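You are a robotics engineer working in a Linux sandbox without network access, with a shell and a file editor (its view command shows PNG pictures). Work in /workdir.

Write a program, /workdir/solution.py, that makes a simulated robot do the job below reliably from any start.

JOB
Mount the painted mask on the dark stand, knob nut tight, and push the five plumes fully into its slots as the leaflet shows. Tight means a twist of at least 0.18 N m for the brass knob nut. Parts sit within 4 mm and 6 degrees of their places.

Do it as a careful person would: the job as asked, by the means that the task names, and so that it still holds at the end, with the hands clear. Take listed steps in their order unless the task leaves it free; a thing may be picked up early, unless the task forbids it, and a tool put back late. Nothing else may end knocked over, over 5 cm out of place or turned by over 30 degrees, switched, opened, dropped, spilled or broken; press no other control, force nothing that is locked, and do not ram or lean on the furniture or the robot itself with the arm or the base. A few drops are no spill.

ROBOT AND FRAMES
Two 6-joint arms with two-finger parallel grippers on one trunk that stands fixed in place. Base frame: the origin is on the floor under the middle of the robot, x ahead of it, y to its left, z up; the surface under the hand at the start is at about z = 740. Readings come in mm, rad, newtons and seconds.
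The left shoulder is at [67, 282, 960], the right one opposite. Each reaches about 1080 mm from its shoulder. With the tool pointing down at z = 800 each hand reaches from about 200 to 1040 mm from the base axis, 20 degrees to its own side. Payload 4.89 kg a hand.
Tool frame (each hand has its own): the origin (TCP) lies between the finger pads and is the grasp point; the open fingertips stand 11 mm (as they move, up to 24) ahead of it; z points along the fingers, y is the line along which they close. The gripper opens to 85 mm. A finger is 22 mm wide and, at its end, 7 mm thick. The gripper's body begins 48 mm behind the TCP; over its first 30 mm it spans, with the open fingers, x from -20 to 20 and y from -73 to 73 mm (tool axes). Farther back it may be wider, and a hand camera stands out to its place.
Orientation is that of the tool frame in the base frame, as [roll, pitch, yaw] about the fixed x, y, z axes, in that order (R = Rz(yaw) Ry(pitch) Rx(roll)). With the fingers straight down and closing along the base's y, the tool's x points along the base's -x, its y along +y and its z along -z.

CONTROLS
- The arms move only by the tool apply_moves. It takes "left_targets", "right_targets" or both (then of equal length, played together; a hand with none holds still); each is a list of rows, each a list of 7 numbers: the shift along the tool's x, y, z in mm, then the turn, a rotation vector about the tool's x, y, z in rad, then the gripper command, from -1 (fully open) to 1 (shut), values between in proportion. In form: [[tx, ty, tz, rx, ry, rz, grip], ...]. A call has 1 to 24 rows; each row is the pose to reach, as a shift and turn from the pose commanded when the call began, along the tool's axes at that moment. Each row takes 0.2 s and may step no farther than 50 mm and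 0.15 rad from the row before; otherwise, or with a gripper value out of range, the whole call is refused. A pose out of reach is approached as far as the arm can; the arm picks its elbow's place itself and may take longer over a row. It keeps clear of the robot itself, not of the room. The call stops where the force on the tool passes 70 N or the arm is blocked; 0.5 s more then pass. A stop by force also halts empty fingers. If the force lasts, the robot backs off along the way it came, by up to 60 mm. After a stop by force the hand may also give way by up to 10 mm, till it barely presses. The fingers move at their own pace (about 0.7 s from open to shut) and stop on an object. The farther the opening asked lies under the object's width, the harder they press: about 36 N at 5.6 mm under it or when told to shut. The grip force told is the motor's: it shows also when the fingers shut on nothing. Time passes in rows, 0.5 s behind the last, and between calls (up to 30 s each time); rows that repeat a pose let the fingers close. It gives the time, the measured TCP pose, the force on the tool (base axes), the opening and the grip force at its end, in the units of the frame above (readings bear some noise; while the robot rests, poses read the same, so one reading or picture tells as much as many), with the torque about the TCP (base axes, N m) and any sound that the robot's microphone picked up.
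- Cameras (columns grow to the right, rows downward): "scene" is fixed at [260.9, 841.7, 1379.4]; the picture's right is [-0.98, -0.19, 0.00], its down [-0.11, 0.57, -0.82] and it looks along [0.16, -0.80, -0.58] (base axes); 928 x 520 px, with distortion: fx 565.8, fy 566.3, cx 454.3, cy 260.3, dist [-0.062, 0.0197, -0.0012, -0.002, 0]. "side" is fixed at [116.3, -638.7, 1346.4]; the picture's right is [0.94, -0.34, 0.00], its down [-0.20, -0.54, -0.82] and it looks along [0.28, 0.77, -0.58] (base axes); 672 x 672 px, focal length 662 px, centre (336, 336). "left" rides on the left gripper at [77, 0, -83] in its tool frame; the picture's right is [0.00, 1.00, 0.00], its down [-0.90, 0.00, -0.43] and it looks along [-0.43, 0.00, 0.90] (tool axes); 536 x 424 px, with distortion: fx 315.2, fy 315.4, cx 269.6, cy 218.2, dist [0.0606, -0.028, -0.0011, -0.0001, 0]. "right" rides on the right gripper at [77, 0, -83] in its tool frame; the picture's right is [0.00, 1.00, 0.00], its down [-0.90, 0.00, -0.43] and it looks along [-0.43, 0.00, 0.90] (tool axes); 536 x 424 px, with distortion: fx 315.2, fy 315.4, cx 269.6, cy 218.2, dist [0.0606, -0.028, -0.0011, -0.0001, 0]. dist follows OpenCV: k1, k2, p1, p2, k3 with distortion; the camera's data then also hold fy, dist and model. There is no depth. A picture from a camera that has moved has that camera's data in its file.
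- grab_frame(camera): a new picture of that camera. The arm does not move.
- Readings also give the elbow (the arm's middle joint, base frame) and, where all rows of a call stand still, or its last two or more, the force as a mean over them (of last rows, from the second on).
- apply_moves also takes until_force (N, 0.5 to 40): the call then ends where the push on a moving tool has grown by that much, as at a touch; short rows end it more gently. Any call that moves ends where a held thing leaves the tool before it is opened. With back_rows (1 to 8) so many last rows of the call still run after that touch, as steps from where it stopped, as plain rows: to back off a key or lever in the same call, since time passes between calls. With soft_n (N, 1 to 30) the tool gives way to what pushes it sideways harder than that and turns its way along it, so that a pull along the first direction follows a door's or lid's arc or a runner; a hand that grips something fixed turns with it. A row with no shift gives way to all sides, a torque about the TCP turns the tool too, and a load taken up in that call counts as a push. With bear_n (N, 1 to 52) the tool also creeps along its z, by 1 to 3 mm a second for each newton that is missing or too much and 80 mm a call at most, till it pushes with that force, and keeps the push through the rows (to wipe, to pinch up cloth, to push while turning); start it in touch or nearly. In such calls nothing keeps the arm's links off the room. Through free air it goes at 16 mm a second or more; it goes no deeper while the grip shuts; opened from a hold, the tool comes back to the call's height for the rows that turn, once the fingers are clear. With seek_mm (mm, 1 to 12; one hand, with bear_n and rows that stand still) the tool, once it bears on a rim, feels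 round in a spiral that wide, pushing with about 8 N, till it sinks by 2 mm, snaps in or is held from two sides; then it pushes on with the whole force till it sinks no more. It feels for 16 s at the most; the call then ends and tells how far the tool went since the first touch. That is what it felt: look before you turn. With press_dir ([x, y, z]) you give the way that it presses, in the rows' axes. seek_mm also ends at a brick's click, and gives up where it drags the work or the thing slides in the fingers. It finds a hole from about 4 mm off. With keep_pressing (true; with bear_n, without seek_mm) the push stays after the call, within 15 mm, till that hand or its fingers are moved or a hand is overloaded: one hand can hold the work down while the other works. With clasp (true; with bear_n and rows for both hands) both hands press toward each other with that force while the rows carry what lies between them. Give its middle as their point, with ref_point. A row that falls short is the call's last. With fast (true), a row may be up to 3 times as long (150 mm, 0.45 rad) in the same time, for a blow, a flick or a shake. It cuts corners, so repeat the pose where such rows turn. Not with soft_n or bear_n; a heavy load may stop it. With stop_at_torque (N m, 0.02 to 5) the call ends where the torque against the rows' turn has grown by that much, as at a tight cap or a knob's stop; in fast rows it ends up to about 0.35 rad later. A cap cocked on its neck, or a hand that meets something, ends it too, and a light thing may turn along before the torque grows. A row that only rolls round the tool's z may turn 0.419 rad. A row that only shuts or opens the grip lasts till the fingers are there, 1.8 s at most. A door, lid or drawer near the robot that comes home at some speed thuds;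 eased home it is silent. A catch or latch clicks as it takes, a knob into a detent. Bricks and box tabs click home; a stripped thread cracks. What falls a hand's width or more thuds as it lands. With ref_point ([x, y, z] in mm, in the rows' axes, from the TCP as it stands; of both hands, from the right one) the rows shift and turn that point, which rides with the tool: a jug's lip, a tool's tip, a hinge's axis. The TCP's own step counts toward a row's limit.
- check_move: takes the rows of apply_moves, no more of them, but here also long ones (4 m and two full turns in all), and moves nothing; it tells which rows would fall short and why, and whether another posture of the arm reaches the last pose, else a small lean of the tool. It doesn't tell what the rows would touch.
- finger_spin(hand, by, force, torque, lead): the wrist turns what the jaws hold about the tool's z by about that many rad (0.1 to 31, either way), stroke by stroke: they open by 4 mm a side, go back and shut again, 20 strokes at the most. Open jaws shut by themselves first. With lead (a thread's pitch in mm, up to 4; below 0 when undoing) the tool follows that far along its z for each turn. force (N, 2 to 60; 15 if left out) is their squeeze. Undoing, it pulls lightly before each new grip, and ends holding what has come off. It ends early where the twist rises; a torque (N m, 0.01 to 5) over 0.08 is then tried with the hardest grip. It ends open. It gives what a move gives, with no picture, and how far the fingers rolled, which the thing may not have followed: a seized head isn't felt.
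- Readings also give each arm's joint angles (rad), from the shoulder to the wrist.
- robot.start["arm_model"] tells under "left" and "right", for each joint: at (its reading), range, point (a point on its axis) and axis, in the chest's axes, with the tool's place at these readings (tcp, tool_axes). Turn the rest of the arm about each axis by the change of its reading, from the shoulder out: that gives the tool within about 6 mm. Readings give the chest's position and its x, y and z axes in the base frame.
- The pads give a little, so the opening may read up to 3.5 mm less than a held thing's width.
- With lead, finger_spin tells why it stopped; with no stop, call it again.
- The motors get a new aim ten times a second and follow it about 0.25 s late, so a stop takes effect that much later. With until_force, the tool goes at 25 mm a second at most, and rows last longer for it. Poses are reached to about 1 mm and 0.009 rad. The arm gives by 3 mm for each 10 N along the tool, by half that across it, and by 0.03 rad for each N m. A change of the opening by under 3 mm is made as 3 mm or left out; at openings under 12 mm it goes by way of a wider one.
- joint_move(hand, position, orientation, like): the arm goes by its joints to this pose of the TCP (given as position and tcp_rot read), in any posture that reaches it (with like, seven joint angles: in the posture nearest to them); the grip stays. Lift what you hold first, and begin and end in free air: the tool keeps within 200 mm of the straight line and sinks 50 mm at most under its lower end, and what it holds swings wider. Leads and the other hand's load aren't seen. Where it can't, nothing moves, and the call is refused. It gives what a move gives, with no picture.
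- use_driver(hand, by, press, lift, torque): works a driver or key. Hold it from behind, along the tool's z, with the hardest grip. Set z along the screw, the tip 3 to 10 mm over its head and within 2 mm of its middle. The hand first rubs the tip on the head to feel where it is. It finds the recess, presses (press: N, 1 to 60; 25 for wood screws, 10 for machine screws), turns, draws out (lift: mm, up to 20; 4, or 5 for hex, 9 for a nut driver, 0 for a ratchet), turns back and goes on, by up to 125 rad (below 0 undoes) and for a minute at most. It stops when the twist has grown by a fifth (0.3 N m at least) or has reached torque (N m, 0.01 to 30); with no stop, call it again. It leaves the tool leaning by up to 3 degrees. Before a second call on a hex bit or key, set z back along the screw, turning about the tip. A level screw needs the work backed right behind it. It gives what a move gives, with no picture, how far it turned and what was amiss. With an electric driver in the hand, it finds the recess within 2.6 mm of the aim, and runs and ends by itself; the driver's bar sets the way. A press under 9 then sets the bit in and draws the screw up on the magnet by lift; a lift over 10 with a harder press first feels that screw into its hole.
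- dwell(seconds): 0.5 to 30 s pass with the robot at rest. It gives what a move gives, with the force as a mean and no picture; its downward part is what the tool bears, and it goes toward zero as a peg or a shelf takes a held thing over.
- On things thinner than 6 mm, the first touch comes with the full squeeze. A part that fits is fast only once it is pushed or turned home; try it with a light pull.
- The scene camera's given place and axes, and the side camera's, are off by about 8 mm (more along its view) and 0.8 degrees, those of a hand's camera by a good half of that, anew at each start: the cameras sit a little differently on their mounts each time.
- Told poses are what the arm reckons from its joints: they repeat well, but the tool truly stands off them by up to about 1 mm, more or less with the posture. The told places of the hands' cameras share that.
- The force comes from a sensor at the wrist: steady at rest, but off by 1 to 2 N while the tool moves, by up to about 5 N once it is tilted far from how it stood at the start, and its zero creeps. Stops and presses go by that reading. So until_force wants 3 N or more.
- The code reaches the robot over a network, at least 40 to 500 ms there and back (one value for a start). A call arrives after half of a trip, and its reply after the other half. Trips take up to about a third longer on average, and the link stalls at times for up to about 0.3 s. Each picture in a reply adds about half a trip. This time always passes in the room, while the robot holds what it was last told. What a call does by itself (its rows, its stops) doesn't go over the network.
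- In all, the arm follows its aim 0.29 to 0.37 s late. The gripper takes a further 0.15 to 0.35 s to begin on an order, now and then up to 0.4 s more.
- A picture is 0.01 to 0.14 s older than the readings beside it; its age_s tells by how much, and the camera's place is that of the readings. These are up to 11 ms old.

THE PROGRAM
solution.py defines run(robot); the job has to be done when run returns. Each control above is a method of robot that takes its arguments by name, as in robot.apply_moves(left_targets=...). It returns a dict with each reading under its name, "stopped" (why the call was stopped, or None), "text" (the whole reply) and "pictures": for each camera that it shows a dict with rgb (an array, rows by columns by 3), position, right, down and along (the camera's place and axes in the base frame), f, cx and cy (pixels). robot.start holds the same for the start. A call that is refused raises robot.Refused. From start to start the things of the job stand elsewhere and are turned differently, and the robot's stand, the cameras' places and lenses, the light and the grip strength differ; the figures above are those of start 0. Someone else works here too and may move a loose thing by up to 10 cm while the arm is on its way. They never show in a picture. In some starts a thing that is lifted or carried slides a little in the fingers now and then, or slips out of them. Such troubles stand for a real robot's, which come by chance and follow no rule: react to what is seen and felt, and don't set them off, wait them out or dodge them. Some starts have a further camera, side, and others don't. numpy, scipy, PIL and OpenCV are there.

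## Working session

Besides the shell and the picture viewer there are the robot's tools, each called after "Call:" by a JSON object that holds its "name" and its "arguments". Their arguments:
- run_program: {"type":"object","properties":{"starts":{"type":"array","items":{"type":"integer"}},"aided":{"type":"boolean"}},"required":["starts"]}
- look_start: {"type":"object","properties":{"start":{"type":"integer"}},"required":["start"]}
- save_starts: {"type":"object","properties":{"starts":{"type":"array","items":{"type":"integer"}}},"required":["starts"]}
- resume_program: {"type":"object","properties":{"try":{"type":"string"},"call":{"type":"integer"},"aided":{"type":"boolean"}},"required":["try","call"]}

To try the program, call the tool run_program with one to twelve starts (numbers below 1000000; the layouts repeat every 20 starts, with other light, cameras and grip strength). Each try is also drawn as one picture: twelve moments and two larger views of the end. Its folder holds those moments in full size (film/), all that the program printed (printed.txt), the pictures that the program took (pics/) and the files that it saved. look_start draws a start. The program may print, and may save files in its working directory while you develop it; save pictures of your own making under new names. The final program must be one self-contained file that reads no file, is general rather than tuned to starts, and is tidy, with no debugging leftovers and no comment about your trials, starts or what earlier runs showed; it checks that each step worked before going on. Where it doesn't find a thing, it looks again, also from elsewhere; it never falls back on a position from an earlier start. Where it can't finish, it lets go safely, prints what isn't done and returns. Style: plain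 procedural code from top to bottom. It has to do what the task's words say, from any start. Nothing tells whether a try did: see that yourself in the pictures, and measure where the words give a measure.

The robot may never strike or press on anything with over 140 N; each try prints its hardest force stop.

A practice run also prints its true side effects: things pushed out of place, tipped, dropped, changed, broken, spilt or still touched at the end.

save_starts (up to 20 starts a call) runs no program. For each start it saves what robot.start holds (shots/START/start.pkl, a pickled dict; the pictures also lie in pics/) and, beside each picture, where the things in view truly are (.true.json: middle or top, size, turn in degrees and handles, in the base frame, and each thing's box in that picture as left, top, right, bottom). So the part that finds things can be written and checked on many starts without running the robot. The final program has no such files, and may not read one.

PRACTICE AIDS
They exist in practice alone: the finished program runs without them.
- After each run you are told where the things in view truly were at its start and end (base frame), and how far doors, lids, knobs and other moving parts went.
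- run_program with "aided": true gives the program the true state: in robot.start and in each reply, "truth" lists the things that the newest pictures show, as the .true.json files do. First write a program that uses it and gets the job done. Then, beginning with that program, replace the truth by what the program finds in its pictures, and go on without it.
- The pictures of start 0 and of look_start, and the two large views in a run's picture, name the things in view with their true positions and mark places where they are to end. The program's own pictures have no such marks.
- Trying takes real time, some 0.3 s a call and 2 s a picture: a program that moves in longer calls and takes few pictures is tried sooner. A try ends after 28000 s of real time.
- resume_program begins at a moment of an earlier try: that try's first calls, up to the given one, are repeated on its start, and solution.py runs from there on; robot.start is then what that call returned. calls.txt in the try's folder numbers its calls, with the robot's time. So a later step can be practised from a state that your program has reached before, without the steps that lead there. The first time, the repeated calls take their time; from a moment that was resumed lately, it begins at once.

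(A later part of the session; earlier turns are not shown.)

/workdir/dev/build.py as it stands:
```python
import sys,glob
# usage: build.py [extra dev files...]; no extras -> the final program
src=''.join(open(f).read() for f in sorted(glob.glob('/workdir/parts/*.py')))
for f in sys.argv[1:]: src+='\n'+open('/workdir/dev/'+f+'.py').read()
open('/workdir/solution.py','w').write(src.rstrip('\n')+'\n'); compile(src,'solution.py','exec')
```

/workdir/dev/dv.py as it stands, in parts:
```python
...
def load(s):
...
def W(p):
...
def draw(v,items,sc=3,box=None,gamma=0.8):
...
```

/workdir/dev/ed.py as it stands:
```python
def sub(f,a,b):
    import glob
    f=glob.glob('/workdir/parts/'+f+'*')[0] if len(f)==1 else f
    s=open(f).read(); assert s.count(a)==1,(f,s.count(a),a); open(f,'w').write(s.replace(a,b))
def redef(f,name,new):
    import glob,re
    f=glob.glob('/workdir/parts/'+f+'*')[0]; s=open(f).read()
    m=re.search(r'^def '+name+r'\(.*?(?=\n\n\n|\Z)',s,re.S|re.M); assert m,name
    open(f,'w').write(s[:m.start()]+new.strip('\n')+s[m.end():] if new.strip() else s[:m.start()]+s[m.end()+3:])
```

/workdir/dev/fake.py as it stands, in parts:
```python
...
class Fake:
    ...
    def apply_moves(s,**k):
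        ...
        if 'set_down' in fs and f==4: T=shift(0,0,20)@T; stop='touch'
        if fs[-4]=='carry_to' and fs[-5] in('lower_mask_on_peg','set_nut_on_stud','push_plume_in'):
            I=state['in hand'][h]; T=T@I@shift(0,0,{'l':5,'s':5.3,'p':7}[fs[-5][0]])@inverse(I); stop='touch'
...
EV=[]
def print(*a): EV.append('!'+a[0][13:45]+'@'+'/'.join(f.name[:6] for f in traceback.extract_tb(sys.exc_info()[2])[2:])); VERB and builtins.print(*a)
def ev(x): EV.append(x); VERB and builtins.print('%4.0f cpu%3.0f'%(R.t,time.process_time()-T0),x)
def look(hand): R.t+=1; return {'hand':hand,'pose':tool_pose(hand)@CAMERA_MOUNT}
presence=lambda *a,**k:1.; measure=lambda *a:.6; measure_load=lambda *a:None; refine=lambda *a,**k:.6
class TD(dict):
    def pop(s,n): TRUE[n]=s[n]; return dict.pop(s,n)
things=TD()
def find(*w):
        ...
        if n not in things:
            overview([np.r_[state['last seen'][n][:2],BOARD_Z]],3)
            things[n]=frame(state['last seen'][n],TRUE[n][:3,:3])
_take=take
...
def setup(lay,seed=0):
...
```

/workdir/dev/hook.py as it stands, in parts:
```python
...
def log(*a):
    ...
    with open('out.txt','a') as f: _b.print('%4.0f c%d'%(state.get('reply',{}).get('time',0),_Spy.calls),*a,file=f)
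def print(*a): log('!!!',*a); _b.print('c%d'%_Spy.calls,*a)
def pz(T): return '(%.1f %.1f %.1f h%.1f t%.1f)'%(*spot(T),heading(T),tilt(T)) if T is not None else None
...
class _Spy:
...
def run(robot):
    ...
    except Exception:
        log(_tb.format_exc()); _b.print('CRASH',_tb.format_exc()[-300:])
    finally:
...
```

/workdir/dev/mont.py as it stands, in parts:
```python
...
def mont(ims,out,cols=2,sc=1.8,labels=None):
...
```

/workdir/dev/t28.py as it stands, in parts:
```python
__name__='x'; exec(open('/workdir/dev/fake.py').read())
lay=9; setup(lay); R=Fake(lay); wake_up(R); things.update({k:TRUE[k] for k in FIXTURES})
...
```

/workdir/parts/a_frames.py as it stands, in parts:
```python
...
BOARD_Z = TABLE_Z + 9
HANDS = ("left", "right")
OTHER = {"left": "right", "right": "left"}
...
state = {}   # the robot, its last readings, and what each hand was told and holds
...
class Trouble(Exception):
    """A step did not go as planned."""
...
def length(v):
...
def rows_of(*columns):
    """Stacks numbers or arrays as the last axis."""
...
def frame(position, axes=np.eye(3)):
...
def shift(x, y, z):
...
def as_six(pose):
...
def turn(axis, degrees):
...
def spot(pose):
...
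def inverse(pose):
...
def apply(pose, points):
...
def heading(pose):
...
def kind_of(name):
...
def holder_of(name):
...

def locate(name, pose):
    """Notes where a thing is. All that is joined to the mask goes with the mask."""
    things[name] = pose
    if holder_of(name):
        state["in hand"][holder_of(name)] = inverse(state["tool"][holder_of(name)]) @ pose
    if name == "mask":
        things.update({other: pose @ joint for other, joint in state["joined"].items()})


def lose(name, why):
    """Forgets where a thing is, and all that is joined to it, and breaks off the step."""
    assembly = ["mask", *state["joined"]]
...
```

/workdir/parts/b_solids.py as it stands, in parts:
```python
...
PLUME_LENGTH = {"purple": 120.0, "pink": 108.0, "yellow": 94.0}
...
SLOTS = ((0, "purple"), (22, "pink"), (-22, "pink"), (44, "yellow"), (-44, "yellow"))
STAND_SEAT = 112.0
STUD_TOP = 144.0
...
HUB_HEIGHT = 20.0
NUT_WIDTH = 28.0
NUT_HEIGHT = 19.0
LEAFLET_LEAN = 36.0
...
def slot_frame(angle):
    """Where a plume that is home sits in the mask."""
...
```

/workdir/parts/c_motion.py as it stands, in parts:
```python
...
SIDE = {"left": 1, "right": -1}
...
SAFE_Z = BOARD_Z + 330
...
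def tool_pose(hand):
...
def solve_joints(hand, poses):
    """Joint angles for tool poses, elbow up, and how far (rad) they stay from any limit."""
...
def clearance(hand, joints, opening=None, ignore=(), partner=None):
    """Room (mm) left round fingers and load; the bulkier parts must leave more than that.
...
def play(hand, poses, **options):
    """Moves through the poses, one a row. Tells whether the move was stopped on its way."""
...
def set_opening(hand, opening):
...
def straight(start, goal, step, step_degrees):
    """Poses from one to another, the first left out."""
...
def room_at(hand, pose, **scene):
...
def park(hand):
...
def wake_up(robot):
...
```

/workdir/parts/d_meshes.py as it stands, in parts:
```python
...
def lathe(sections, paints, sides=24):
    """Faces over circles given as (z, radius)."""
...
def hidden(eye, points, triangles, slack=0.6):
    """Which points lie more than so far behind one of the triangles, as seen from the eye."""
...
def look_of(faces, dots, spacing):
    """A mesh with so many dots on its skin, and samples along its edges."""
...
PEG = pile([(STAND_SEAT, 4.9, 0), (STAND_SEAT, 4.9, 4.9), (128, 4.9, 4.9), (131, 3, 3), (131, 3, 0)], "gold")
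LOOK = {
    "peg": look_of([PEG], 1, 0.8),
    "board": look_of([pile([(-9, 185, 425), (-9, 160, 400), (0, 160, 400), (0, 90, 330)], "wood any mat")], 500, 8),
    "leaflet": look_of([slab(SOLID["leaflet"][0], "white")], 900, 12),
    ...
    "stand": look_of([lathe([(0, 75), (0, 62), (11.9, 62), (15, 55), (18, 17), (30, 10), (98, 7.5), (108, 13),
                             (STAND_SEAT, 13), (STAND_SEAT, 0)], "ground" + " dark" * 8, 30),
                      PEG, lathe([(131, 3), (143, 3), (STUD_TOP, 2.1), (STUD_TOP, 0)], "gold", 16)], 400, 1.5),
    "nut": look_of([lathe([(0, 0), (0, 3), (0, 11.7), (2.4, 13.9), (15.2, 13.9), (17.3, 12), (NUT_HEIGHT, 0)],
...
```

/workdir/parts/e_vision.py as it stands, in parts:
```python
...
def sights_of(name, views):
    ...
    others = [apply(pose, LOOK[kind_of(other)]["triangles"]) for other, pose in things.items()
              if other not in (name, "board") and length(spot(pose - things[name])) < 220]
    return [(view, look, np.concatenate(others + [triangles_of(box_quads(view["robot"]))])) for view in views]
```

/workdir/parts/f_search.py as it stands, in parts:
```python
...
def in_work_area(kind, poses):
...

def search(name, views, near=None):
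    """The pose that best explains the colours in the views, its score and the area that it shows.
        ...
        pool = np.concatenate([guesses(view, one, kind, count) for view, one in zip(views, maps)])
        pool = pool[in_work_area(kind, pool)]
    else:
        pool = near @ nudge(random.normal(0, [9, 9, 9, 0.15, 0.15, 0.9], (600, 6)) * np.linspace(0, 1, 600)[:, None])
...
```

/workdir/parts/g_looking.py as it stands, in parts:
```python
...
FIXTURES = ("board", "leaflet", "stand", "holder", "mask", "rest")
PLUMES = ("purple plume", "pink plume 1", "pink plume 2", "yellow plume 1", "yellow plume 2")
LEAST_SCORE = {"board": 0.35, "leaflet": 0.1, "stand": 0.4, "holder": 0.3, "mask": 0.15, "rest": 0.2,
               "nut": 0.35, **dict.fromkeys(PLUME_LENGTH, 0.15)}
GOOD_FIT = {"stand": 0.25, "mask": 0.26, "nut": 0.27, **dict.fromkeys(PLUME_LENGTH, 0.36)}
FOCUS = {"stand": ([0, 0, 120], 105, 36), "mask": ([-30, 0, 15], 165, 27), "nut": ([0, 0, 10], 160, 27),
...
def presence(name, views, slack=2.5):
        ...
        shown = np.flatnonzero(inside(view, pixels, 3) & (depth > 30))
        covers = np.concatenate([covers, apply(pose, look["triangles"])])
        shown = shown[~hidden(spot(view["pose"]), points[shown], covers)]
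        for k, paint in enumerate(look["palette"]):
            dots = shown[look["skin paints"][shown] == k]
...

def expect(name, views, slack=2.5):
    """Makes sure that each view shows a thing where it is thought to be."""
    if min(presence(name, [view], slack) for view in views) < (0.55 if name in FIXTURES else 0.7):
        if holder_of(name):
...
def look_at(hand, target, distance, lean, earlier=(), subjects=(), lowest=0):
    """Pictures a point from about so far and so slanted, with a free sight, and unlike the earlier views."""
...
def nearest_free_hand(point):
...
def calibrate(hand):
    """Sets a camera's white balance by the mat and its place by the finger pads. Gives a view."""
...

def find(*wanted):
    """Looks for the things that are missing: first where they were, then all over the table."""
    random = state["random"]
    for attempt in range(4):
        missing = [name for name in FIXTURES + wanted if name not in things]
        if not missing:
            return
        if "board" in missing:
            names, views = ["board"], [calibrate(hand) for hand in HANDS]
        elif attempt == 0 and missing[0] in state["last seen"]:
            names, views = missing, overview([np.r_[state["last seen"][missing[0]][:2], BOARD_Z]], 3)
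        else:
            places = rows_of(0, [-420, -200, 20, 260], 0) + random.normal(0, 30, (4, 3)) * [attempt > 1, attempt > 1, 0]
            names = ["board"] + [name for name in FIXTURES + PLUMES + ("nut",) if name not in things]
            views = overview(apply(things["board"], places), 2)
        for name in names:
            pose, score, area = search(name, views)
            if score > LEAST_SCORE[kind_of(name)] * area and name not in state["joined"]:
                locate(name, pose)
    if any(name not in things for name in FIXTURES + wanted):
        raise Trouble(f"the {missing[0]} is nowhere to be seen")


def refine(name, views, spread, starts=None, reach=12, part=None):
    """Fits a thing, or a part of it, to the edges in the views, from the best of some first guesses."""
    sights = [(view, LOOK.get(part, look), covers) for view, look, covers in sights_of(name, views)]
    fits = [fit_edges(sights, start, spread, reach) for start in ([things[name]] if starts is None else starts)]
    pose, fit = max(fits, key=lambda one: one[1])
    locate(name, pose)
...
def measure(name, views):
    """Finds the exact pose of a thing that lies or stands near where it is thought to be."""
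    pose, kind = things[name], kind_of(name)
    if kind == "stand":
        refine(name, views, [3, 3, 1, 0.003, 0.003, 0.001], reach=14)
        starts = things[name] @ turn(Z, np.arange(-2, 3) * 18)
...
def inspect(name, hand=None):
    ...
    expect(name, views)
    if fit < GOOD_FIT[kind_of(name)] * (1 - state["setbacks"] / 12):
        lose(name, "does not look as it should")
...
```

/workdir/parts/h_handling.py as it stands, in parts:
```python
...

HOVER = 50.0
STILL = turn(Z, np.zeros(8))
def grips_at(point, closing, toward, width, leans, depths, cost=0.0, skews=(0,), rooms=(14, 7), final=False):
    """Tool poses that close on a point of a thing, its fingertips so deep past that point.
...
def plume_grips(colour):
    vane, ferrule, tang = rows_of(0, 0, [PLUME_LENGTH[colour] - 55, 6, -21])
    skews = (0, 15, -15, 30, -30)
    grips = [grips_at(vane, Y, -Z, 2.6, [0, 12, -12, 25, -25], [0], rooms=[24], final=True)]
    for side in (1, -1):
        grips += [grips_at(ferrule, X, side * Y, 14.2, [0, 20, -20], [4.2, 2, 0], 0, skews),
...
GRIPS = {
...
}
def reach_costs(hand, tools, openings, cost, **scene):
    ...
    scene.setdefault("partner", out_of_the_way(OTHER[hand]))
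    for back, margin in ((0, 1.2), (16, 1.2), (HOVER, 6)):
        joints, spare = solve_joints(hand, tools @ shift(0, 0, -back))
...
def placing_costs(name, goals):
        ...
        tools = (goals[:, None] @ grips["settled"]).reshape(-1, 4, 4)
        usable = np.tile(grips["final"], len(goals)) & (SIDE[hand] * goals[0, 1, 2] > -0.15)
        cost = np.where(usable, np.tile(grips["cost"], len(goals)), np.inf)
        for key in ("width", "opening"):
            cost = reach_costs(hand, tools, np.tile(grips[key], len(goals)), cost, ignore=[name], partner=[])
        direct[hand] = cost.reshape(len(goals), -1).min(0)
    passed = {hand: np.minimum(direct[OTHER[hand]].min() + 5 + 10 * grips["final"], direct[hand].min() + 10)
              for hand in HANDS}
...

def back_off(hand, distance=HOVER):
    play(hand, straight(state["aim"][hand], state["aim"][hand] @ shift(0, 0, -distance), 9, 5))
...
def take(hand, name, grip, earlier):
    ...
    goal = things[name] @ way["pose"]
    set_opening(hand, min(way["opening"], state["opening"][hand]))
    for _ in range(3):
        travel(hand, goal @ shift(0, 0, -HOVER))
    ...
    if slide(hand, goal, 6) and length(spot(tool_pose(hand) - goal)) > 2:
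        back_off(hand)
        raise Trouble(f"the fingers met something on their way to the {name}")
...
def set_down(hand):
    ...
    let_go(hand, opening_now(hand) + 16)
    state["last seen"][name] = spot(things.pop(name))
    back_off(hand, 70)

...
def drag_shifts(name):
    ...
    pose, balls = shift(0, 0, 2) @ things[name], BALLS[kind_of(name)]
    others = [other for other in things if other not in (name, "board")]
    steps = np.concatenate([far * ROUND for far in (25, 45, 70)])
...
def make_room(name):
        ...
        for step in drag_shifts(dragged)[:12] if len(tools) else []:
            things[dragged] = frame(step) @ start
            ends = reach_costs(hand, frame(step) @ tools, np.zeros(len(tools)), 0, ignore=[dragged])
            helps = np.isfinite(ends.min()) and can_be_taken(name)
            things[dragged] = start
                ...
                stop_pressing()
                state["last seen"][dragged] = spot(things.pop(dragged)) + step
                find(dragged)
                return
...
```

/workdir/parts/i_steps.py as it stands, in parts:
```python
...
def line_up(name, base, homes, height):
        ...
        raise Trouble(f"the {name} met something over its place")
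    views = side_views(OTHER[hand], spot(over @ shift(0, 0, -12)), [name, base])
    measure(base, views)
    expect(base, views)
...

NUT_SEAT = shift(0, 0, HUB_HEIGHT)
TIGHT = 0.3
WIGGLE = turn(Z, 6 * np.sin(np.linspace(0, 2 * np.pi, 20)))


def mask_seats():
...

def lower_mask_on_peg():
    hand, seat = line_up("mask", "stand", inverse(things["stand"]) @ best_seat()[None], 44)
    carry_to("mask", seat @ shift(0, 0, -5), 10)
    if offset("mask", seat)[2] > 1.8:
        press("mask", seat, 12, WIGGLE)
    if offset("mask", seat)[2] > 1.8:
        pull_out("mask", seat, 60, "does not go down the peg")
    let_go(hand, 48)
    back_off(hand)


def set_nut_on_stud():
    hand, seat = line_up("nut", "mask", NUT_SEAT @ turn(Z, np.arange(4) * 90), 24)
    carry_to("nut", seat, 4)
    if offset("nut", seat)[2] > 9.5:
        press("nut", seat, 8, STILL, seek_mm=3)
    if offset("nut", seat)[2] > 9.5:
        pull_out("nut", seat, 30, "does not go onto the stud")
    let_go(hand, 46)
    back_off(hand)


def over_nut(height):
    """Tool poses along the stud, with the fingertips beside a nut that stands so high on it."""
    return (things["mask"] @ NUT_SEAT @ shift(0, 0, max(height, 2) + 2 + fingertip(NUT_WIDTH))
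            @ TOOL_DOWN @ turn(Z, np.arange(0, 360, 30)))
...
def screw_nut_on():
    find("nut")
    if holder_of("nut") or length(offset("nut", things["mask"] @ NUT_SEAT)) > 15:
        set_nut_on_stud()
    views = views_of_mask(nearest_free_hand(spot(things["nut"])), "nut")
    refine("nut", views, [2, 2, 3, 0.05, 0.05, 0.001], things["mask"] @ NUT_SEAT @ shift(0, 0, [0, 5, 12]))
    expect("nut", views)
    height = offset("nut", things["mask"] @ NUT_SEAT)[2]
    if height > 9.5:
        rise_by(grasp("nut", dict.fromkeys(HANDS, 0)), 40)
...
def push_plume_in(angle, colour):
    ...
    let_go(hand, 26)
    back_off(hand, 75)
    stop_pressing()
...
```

View /workdir/dev/v.png

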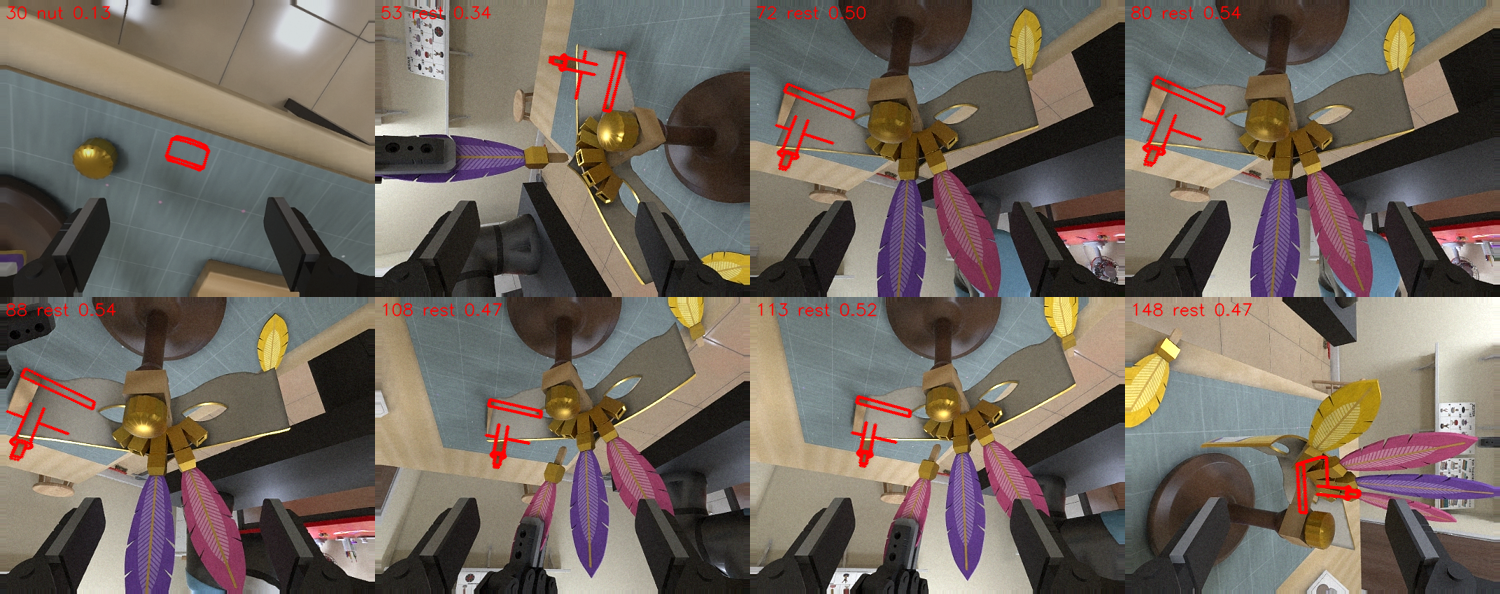

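```bash
cd /workdir && export OMP_NUM_THREADS=1 OPENBLAS_NUM_THREADS=1 && cat > /tmp/e2.py <<'E'
exec(open('dev/ed.py').read())
sub('e','''              if other not in (name, "board") and length(spot(pose - things[name])) < 220]''','''              if other not in (name, "board")]''')
sub('g','''        covers = np.concatenate([covers, apply(pose, look["triangles"])])
        shown = shown[~hidden(spot(view["pose"]), points[shown], covers)]
''','''        shown = shown[~hidden(spot(view["pose"]), points[shown], apply(pose, look["triangles"]))]
        covered = hidden(spot(view["pose"]), points[shown], covers)
        shown = shown[~covered]
        found.append(np.ones(covered.sum() // 4))
''')
sub('h','HOVER = 50.0','HOVER = 65.0')
sub('h','''    set_opening(hand, min(way["opening"], state["opening"][hand]))
''','''    if room_at(hand, tool_pose(hand), opening=way["opening"]) > 4:
        set_opening(hand, way["opening"])
''')
sub('h','back_off(hand, 70)','back_off(hand)')
sub('i','back_off(hand, 75)','back_off(hand)')
redef('h','back_off','''
def back_off(hand):
    play(hand, straight(state["aim"][hand], state["aim"][hand] @ shift(0, 0, -HOVER), 11, 5))
    state["aim"][hand] = tool_pose(hand)
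''')
sub('h','for back, margin in ((0, 1.2), (16, 1.2), (HOVER, 6)):','for back, margin in ((0, 1.2), (14, 1.2), (36, 1.2), (HOVER, 6)):')
redef('a','locate','''
def locate(name, pose):
    """Notes where a thing is. All that is joined to the mask goes with it, though the stand stays upright."""
    things[name] = pose
    if holder_of(name):
        state["in hand"][holder_of(name)] = inverse(state["tool"][holder_of(name)]) @ pose
    if name == "mask":
        level = frame(spot(pose) + 8 * (pose[:3, 2] - Z)) @ turn(Z, heading(pose))
        for other, joint in state["joined"].items():
            things[other] = (level if other == "stand" else pose) @ joint
''')
redef('a','lose','''
def forget(name):
    """Forgets where a thing is, and all that is joined to it."""
    assembly = ["mask", *state["joined"]]
    for one in assembly if name in assembly else [name]:
        state["last seen"][one] = things.pop(one)
    if holder_of(name):
        state["held"][holder_of(name)] = None


def lose(name, why):
    forget(name)
    raise Trouble(f"the {name} {why}")
''')
sub('h','''    state["last seen"][name] = spot(things.pop(name))
''','''    forget(name)
''')
sub('h','''                state["last seen"][dragged] = spot(things.pop(dragged)) + step
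''','''                things[dragged] = frame(step) @ start
                forget(dragged)
''')
sub('d','''LOOK = {
    "peg": look_of([PEG], 1, 0.8),
''','''STUD = lathe([(131, 3), (143, 3), (STUD_TOP, 2.1), (STUD_TOP, 0)], "gold", 16)
LOOK = {
    "peg": look_of([PEG], 1, 0.8),
    "stud": look_of([STUD], 1, 0.8),
''')
sub('d','''"ground" + " dark" * 8, 30),
                      PEG, lathe([(131, 3), (143, 3), (STUD_TOP, 2.1), (STUD_TOP, 0)], "gold", 16)], 400, 1.5),''','''"ground" + " dark" * 8, 30), PEG, STUD], 400, 1.5),''')
sub('g','''    if kind == "stand":
''','''    if kind == "stand" and name in state["joined"]:
        measure("mask", views)
        return refine(name, views, [0.5, 0.5, 0.3, 0.0002, 0.0002, 0.001], reach=5, part="stud")
    if kind == "stand":
''')
sub('f','''        pool = pool[in_work_area(kind, pool)]
''','''        pool = np.concatenate([pool[in_work_area(kind, pool)], likely_poses(name)])
''')
sub('f','''def search(name''','''def likely_poses(name):
    """Where a thing was last seen, and where it belongs on the mask."""
    poses = [state["last seen"][name]] if name in state["last seen"] else []
    homes = [slot_frame(angle) for angle, colour in SLOTS if colour == kind_of(name)]
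    if "mask" in things and state["joined"]:
        poses += [things["mask"] @ home for home in ([NUT_SEAT] if name == "nut" else homes)]
    return np.reshape(poses, (-1, 4, 4))


def search(name''')
sub('b','NUT_WIDTH = 28.0\n','NUT_SEAT = shift(0, 0, HUB_HEIGHT)\nNUT_WIDTH = 28.0\n')
sub('i','NUT_SEAT = shift(0, 0, HUB_HEIGHT)\n','STUD_FOOT = shift(0, 0, STAND_SEAT) @ NUT_SEAT\n')
redef('g','overview','''
def overview(targets, count, lean):
    """So many views of each target, from high up."""
    views = []
    for hand in HANDS:
        if state["held"][hand]:
            park(hand)
    for target in targets:
        own = []
        for _ in range(count):
            own.append(look_at(nearest_free_hand(target), target, 465, lean, own, FIXTURES, SAFE_Z - 10))
        views += own
    return views


def loose_things():
    return [name for name in PLUMES + ("nut",) if name in things and name not in state["joined"] and not holder_of(name)]
''')
redef('g','find','''
def find(*wanted):
    """Looks for the things that are missing: first where they were, then all over the table."""
    random = state["random"]
    for attempt in range(5):
        missing = [name for name in FIXTURES + wanted if name not in things]
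        if not missing:
            return
        if attempt == 4:
            raise Trouble(f"the {missing[0]} is nowhere to be seen")
        if "board" in missing:
            names, views = ["board"], [calibrate(hand) for hand in HANDS]
        elif attempt == 0 and state["setbacks"] < 2 and all(name in state["last seen"] for name in missing):
            names, views = missing, overview([np.r_[spot(state["last seen"][missing[0]])[:2], BOARD_Z]], 3, 15)
        else:
            places = rows_of(0, [-420, -200, 20, 260], 0) + random.normal(0, 30 * (attempt > 1), (4, 3)) * (X + Y)
            names, views = FIXTURES + PLUMES + ("nut",), overview(apply(things["board"], places), 2, max(12 * attempt, 15))
        moved = [name for name in (*FIXTURES[2:], *loose_things())
                 if name in things and not holder_of(name) and presence(name, views, 5) < least_presence(name)]
        for name in moved:
            if name in things:
                forget(name)
        for name in names if set(moved) <= set(names) else []:
            if name == "board" or name not in (*things, *state["joined"]):
                pose, score, area = search(name, views)
                if score > LEAST_SCORE[kind_of(name)] * area:
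                    locate(name, pose)
''')
sub('g','''def expect(''','''def least_presence(name):
    return 0.55 if name in FIXTURES else 0.7


def expect(''')
sub('g','< (0.55 if name in FIXTURES else 0.7):','< least_presence(name):')
sub('g','(1 - state["setbacks"] / 12)','(1 - state["setbacks"] / 24)')
sub('g','"nut": 0.27,','"nut": 0.3,')
redef('i','lower_mask_on_peg','''
def lower_mask_on_peg():
    hand, seat = line_up("mask", "stand", inverse(things["stand"]) @ best_seat()[None], 44)
    for degrees in (4, 8, 0):
        carry_to("mask", seat @ shift(0, 0, -6), 10)
        if offset("mask", seat)[2] < 2.5:
            break
        if not degrees:
            pull_out("mask", seat, 60, "does not go down the peg")
        press("mask", seat, 12, turn(Z, degrees * np.sin(np.linspace(0, 2 * np.pi, 20))))
    let_go(hand, 48)
    back_off(hand)
''')
sub('i','WIGGLE = turn(Z, 6 * np.sin(np.linspace(0, 2 * np.pi, 20)))\n','ON_THREAD = 7.0\n')
redef('i','set_nut_on_stud','''
def set_nut_on_stud():
    hand, seat = line_up("nut", "stand", STUD_FOOT @ turn(Z, np.arange(4) * 90), 24)
    carry_to("nut", seat, 6)
    if offset("nut", seat)[2] > ON_THREAD:
        press("nut", seat, 8, STILL, seek_mm=3)
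    if offset("nut", seat)[2] > ON_THREAD:
        pull_out("nut", seat, 30, "does not go onto the stud")
    let_go(hand, 46)
    back_off(hand)
''')
sub('i','''    return (things["mask"] @ NUT_SEAT @ shift(0, 0, max(height, 2)''','''    return (things["stand"] @ STUD_FOOT @ shift(0, 0, max(height, 2)''')
sub('i','''length(offset("nut", things["mask"] @ NUT_SEAT)) > 15''','''length(offset("nut", things["stand"] @ STUD_FOOT)) > 15''')
sub('i','''things["mask"] @ NUT_SEAT @ shift(0, 0, [0, 5, 12]))''','''things["stand"] @ STUD_FOOT @ shift(0, 0, [0, 5, 12]))''')
sub('i','''    height = offset("nut", things["mask"] @ NUT_SEAT)[2]
    if height > 9.5:''','''    height = offset("nut", things["stand"] @ STUD_FOOT)[2]
    if height > ON_THREAD + 1:''')
sub('i','''[name, base])
    measure(base''','''[name, base, "mask"])
    measure(base''')
sub('dev/fake.py',"""overview([np.r_[state['last seen'][n][:2],BOARD_Z]],3)
            things[n]=frame(state['last seen'][n],TRUE[n][:3,:3])""","""overview([np.r_[spot(state['last seen'][n])[:2],BOARD_Z]],3,15)
            things[n]=state['last seen'][n]""")
sub('dev/hook.py',"def print(*a): log('!!!',*a); _b.print('c%d'%_Spy.calls,*a)","""_NT=[]
def print(*a):
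    log('!!!',*a); _b.print('c%d'%_Spy.calls,a[0].replace('Trouble: the ','')); _NT.append(a)
    if len(_NT)>13 or len(_NT)>3 and len(set(_NT[-4:]))==1: raise RuntimeError('enough')""")
sub('dev/hook.py',"_b.print('CRASH',_tb.format_exc()[-300:])","_b.print('CRASH',_tb.format_exc()[-(22 if 'enough' in _tb.format_exc() else 300):])")
E
python3 /tmp/e2.py; python3 dev/build.py hook; cat > dev/t30.py <<'E'
from dv import *
def dz(A,B): return '[%.1f %.1f %.1f r %.1f %.1f %.1f]'%tuple(as_six(inverse(A)@B)*[1,1,1,57.3,57.3,57.3])
ims=[]
for r,idx in (('012_23',(33,34)),('012_32',(45,46)),('011_12',(41,42))):
    L=load(r); vs=[W(L[i]) for i in idx]; state['joined']={'stand':shift(0,0,-112)}; measure('mask',vs); A=things['stand']@STUD_FOOT; M=things['mask']@shift(0,0,32)
    f=measure('stand',vs); print(r,f,dz(A,things['stand']@STUD_FOOT),dz(M,things['stand']@shift(0,0,144)),[round(presence('stand',[v]),2) for v in vs])
    ims+=[draw(v,[(LOOK['stud'],things['stand'],(0,0,255))],4,(spot(A@shift(0,0,8)),(30,30))) for v in vs]
mont(ims,'dev/v.png',6,1)
L=load('012_23'); vs=[W(L[i]) for i in (99,100,101)]; measure('mask',vs)
for n in ('nut',)+PLUMES: h=state['joined'][n]; print(n,[round(presence(n,[v]),2) for v in vs]); confirm(n,h,vs)
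L=load('012_32'); vs=[W(L[i]) for i in (49,50,51)]; print({n:round(presence(n,vs,5),2) for n in things})
E
python3 dev/t30.py 2>&1 | sed 's/np.float64//g'
```

```text
012_23 0.44261525551778663 [-0.2 -0.2 -0.6 r 0.0 -0.0 -0.0] [0.7 -0.3 -0.6 r 0.3 2.2 0.0] [(0.95), (1.0)]
012_32 0.394764765776483 [-0.1 0.1 -0.4 r -0.0 -0.0 0.0] [0.8 -0.1 -0.4 r 0.5 2.2 0.0] [(0.96), (0.98)]
011_12 0.4874038561328279 [-0.1 -0.4 -0.5 r 0.0 -0.0 -0.0] [0.8 -0.2 -0.5 r -0.3 2.3 -0.0] [(1.0), (0.94)]
nut [(1.0), (0.84), (1.0)]
purple plume [(1.0), (1.0), (1.0)]
pink plume 1 [(1.0), (1.0), (1.0)]
pink plume 2 [(1.0), (1.0), (1.0)]
yellow plume 1 [(1.0), (1.0), (1.0)]
yellow plume 2 [(1.0), (1.0), (1.0)]
{'board': (1.0), 'leaflet': (0.99), 'holder': (1.0), 'mask': (0.89), 'rest': (1.0), 'purple plume': (0.99), 'pink plume 1': (1.0), 'pink plume 2': (0.99), 'yellow plume 1': (0.15), 'yellow plume 2': (0.98), 'stand': (0.99)}
```

View /workdir/dev/v.png

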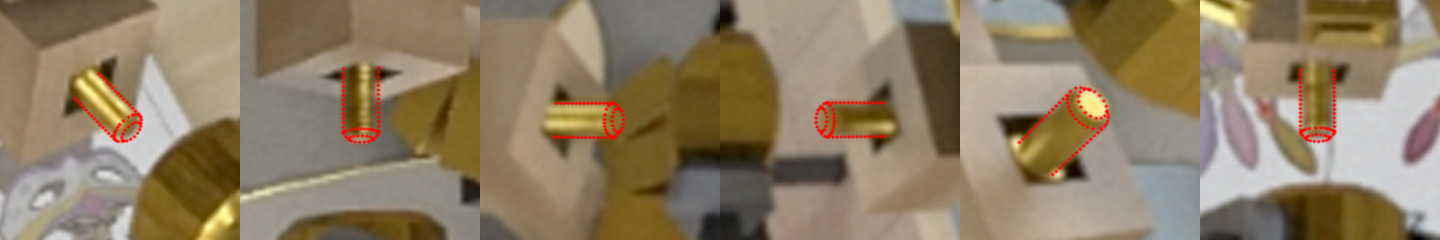

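```bash
cd /workdir && export OMP_NUM_THREADS=1 OPENBLAS_NUM_THREADS=1 && cat > /tmp/e2.py <<'E'
exec(open('dev/ed.py').read())
sub('h','''    vane, ferrule, tang = rows_of(0, 0, [PLUME_LENGTH[colour] - 55, 6, -21])''','''    tip, vane, ferrule, tang = rows_of(0, 0, [PLUME_LENGTH[colour] - 28, PLUME_LENGTH[colour] - 55, 6, -21])''')
sub('h','''[0], rooms=[24], final=True)]
''','''[0], rooms=[24], final=True),
             grips_at(tip, Y, -Z, 2.6, [24, -24, 38, -38, 52, -52], [12], 0.8, rooms=[24], final=True)]
''')
E
python3 /tmp/e2.py; cat > dev/t28.py <<'E'
__name__='x'; exec(open('/workdir/dev/fake.py').read())
lay=9; setup(lay); R=Fake(lay); wake_up(R); things.update({k:TRUE[k] for k in FIXTURES})
for x,y in eval(sys.argv[1]):
    row=''
    for yaw in range(-180,180,15):
        things['stand']=shift(x,y,749)@turn(Z,yaw)
        row+=('|' if yaw%90==0 else '')+'.#'[int(slots_in_reach(mask_seats()[0]))]
    builtins.print(x,y,row)
E
python3 dev/t28.py "((270,100),(270,200),(288,160),(300,182))" > /tmp/f1.txt & python3 dev/t28.py "((300,240),(330,160),(330,240),(513,251))"; wait; cat /tmp/f1.txt; timeout 400 python3 dev/fake.py "[9]" | cut -c1-600
```

```text
300 240 |#.....|######|......|######
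330 160 |###...|######|#...##|######
330 240 |##....|######|......|######
513 251 |####..|######|#####.|######
270 100 |##...#|#...##|...###|..####
270 200 |#.....|#...#.|.....#|#.####
288 160 |##....|#..###|.....#|#.####
300 182 |##....|#..###|.....#|######
L9 yaw22 t1136 n339 cpu104 L:ma0.0|L:nu0.4|s-38|R:pu0.0|>L0|s-38|DRAGpi0|L:pi0.0|>R0|s-8|R:pi0.0|>L0|s22|DRAGye0|L:ye2.4|>R0|s-38|!place of the yellow plume 2 is o@line_u/fetch|!place of the yellow plume 2 is o@line_u/fetch|!place of the yellow plume 2 is o@line_u/fetch|!place of the yellow plume 2 is o@line_u/fetch|!place of the yellow plume 2 is o@line_u/fetch|!place of the yellow plume 2 is o@line_u/fetch|!place of the yellow plume 2 is o@line_u/fetch|!place of the yellow plume 2 is o@line_u/fetch|!h a yellow plume into the slot a@|!ck the whole.@
```

```bash
cd /workdir && export OMP_NUM_THREADS=1 OPENBLAS_NUM_THREADS=1 && cat > dev/t31.py <<'E'
__name__='x'; exec(open('/workdir/dev/fake.py').read())
lay=9; setup(lay); R=Fake(lay); wake_up(R); things.update({k:TRUE[k] for k in FIXTURES})
G=GRIPS['yellow']; k=np.flatnonzero(G['final']); lean=np.degrees(np.arcsin(G['settled'][k,0,2])); k=k[np.argsort(lean.round(),kind='stable')]
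builtins.print(np.sort(lean).round().astype(int))
for seat in mask_seats():
    locate('mask',seat); things.update({name: seat @ slot_frame(angle) for name, (angle, _) in zip(PLUMES, SLOTS)})
    for n in PLUMES[-2:]:
        if np.isfinite(np.min(list(placing_costs(n,things[n][None])[1].values()))): continue
        for h in HANDS:
            T=things[n]@G['settled'][k]; o=[]
            r=[(lambda J:(J[1],clearance(h,J[0],w,ignore=[n],partner=[])))(solve_joints(h,T@shift(0,0,-b))) for b in (0,65) for w in (3,26)]
            sp,cl=np.min(r,0)
            builtins.print('%.0f'%heading(seat),n[-1],h,' '.join('%.0f/%.0f'%(10*a,b) for a,b in zip(sp,cl)))
E
python3 dev/t31.py
```

```text
[-52 -52 -38 -38 -25 -25 -24 -24 -12 -12   0   0  12  12  24  24  25  25  38  38  52  52]
-68 1 left 4/-12 4/-12 4/-1 4/-1 3/-4 3/-4 3/6 3/6 3/0 3/0 3/-29 3/-29 2/-47 2/-47 1/-63 1/-63 0/-61 0/-61 -1/-71 -1/-71 -1/-92 -1/-92
-68 1 right 12/-12 6/-12 11/-1 7/-1 9/-4 7/-4 9/-10 7/-10 7/-45 7/-45 5/-85 5/-85 3/-111 3/-111 1/-115 1/-115 1/-111 1/-111 -0/-111 -0/-111 -0/-96 -0/-96
22 2 left -3/-23 -3/-23 -3/-60 -3/-55 -3/-81 -3/-81 -3/-93 -3/-93 -3/-99 -3/-99 -3/-127 -3/-127 -3/-133 -3/-133 -2/-2 -2/-2 -1/-4 -1/-4 2/-1 2/-1 4/-12 4/-12
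22 2 right -4/-85 -4/-85 -4/-86 -4/-86 -4/-80 -4/-80 -4/-81 -4/-81 -4/-71 -4/-71 2/-72 2/-72 5/-41 5/-41 7/1 6/1 8/-4 6/-4 10/-1 7/-1 12/-12 8/-12
-158 1 left 5/-12 5/-12 3/-1 3/-1 2/-4 2/-4 1/6 1/6 -0/-58 -0/-58 -1/-90 -1/-90 -1/-83 -1/-83 -1/-75 -1/-75 -1/-76 -1/-76 -1/-89 -1/-89 -1/-56 -1/-56
-158 1 right 9/-12 10/-12 8/-1 8/-1 6/-13 6/-13 5/-21 5/-21 2/-26 2/-26 -4/-23 -4/-23 -4/-34 -4/-34 -4/-45 -4/-45 -4/-43 -4/-43 -4/-49 -4/-49 -4/-49 -4/-49
```

```bash
cd /workdir && export OMP_NUM_THREADS=1 OPENBLAS_NUM_THREADS=1 && cat > /tmp/e2.py <<'E'
exec(open('dev/ed.py').read())
sub('h','PLUME_LENGTH[colour] - 28,','PLUME_LENGTH[colour] - 20,')
sub('h','[24, -24, 38, -38, 52, -52], [12], 0.8','[24, -24, 31, -31, 38, -38], [12], 1.5')
sub('h','''        usable = np.tile(grips["final"], len(goals)) & (SIDE[hand] * goals[0, 1, 2] > -0.15)
        cost = np.where(usable, np.tile(grips["cost"], len(goals)), np.inf)
''','''        usable = np.tile(grips["final"], len(goals)) & (SIDE[hand] * tools[:, 1, 2] < 0.2)
        cost = np.where(usable, np.tile(grips["cost"], len(goals)), np.inf)
''')
sub('h','''    passed = {hand''','''    for hand in HANDS:
        leans_its_way = SIDE[hand] * goals[0, 1, 2] > 0.15
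        if leans_its_way and np.isfinite(direct[hand].min()):
            direct[OTHER[hand]][:] = np.inf
    passed = {hand''')
E
python3 /tmp/e2.py; python3 dev/t28.py "((270,100),(270,200),(288,160),(300,182))" > /tmp/f1.txt & timeout 400 python3 dev/fake.py "[9,18]" | cut -c1-600; wait; cat /tmp/f1.txt
```

```text
L9 yaw22 t1376 n431 cpu170 L:ma0.0|L:nu0.4|s-38|R:pu0.0|>L0|s-38|DRAGpi0|L:pi0.0|>R0|s-8|R:pi0.0|>L0|s22|DRAGye0|L:ye2.4|>R0|s-38|R:ye0.8|>L2|!left arm finds no free way.@line_u/travel/travel|!left arm finds no free way.@line_u/travel/travel|!left arm finds no free way.@line_u/travel/travel|R:ye1.2|>L2|!left arm finds no free way.@line_u/travel/travel|!left arm finds no free way.@line_u/travel/travel|!left arm finds no free way.@line_u/travel/travel|R:ye1.2|>L2|!left arm finds no free way.@line_u/travel/travel|!left arm finds no free way.@line_u/travel/travel|!h a yellow plume into the slot a@
L18 yaw-35 t1230 n376 cpu86 L:ma0.0|L:nu0.4|s-65|R:pu0.6|>L0|s-65|DRAGpi20|L:pi0.6|>R0|s-65|R:pi0.0|>L0|s-5|L:ye1.8|>R0|s-95|R:ye0.0|>L0|s25
270 100 |######|######|######|######
270 200 |###.##|######|.#####|######
288 160 |######|######|######|######
300 182 |######|######|######|######
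```

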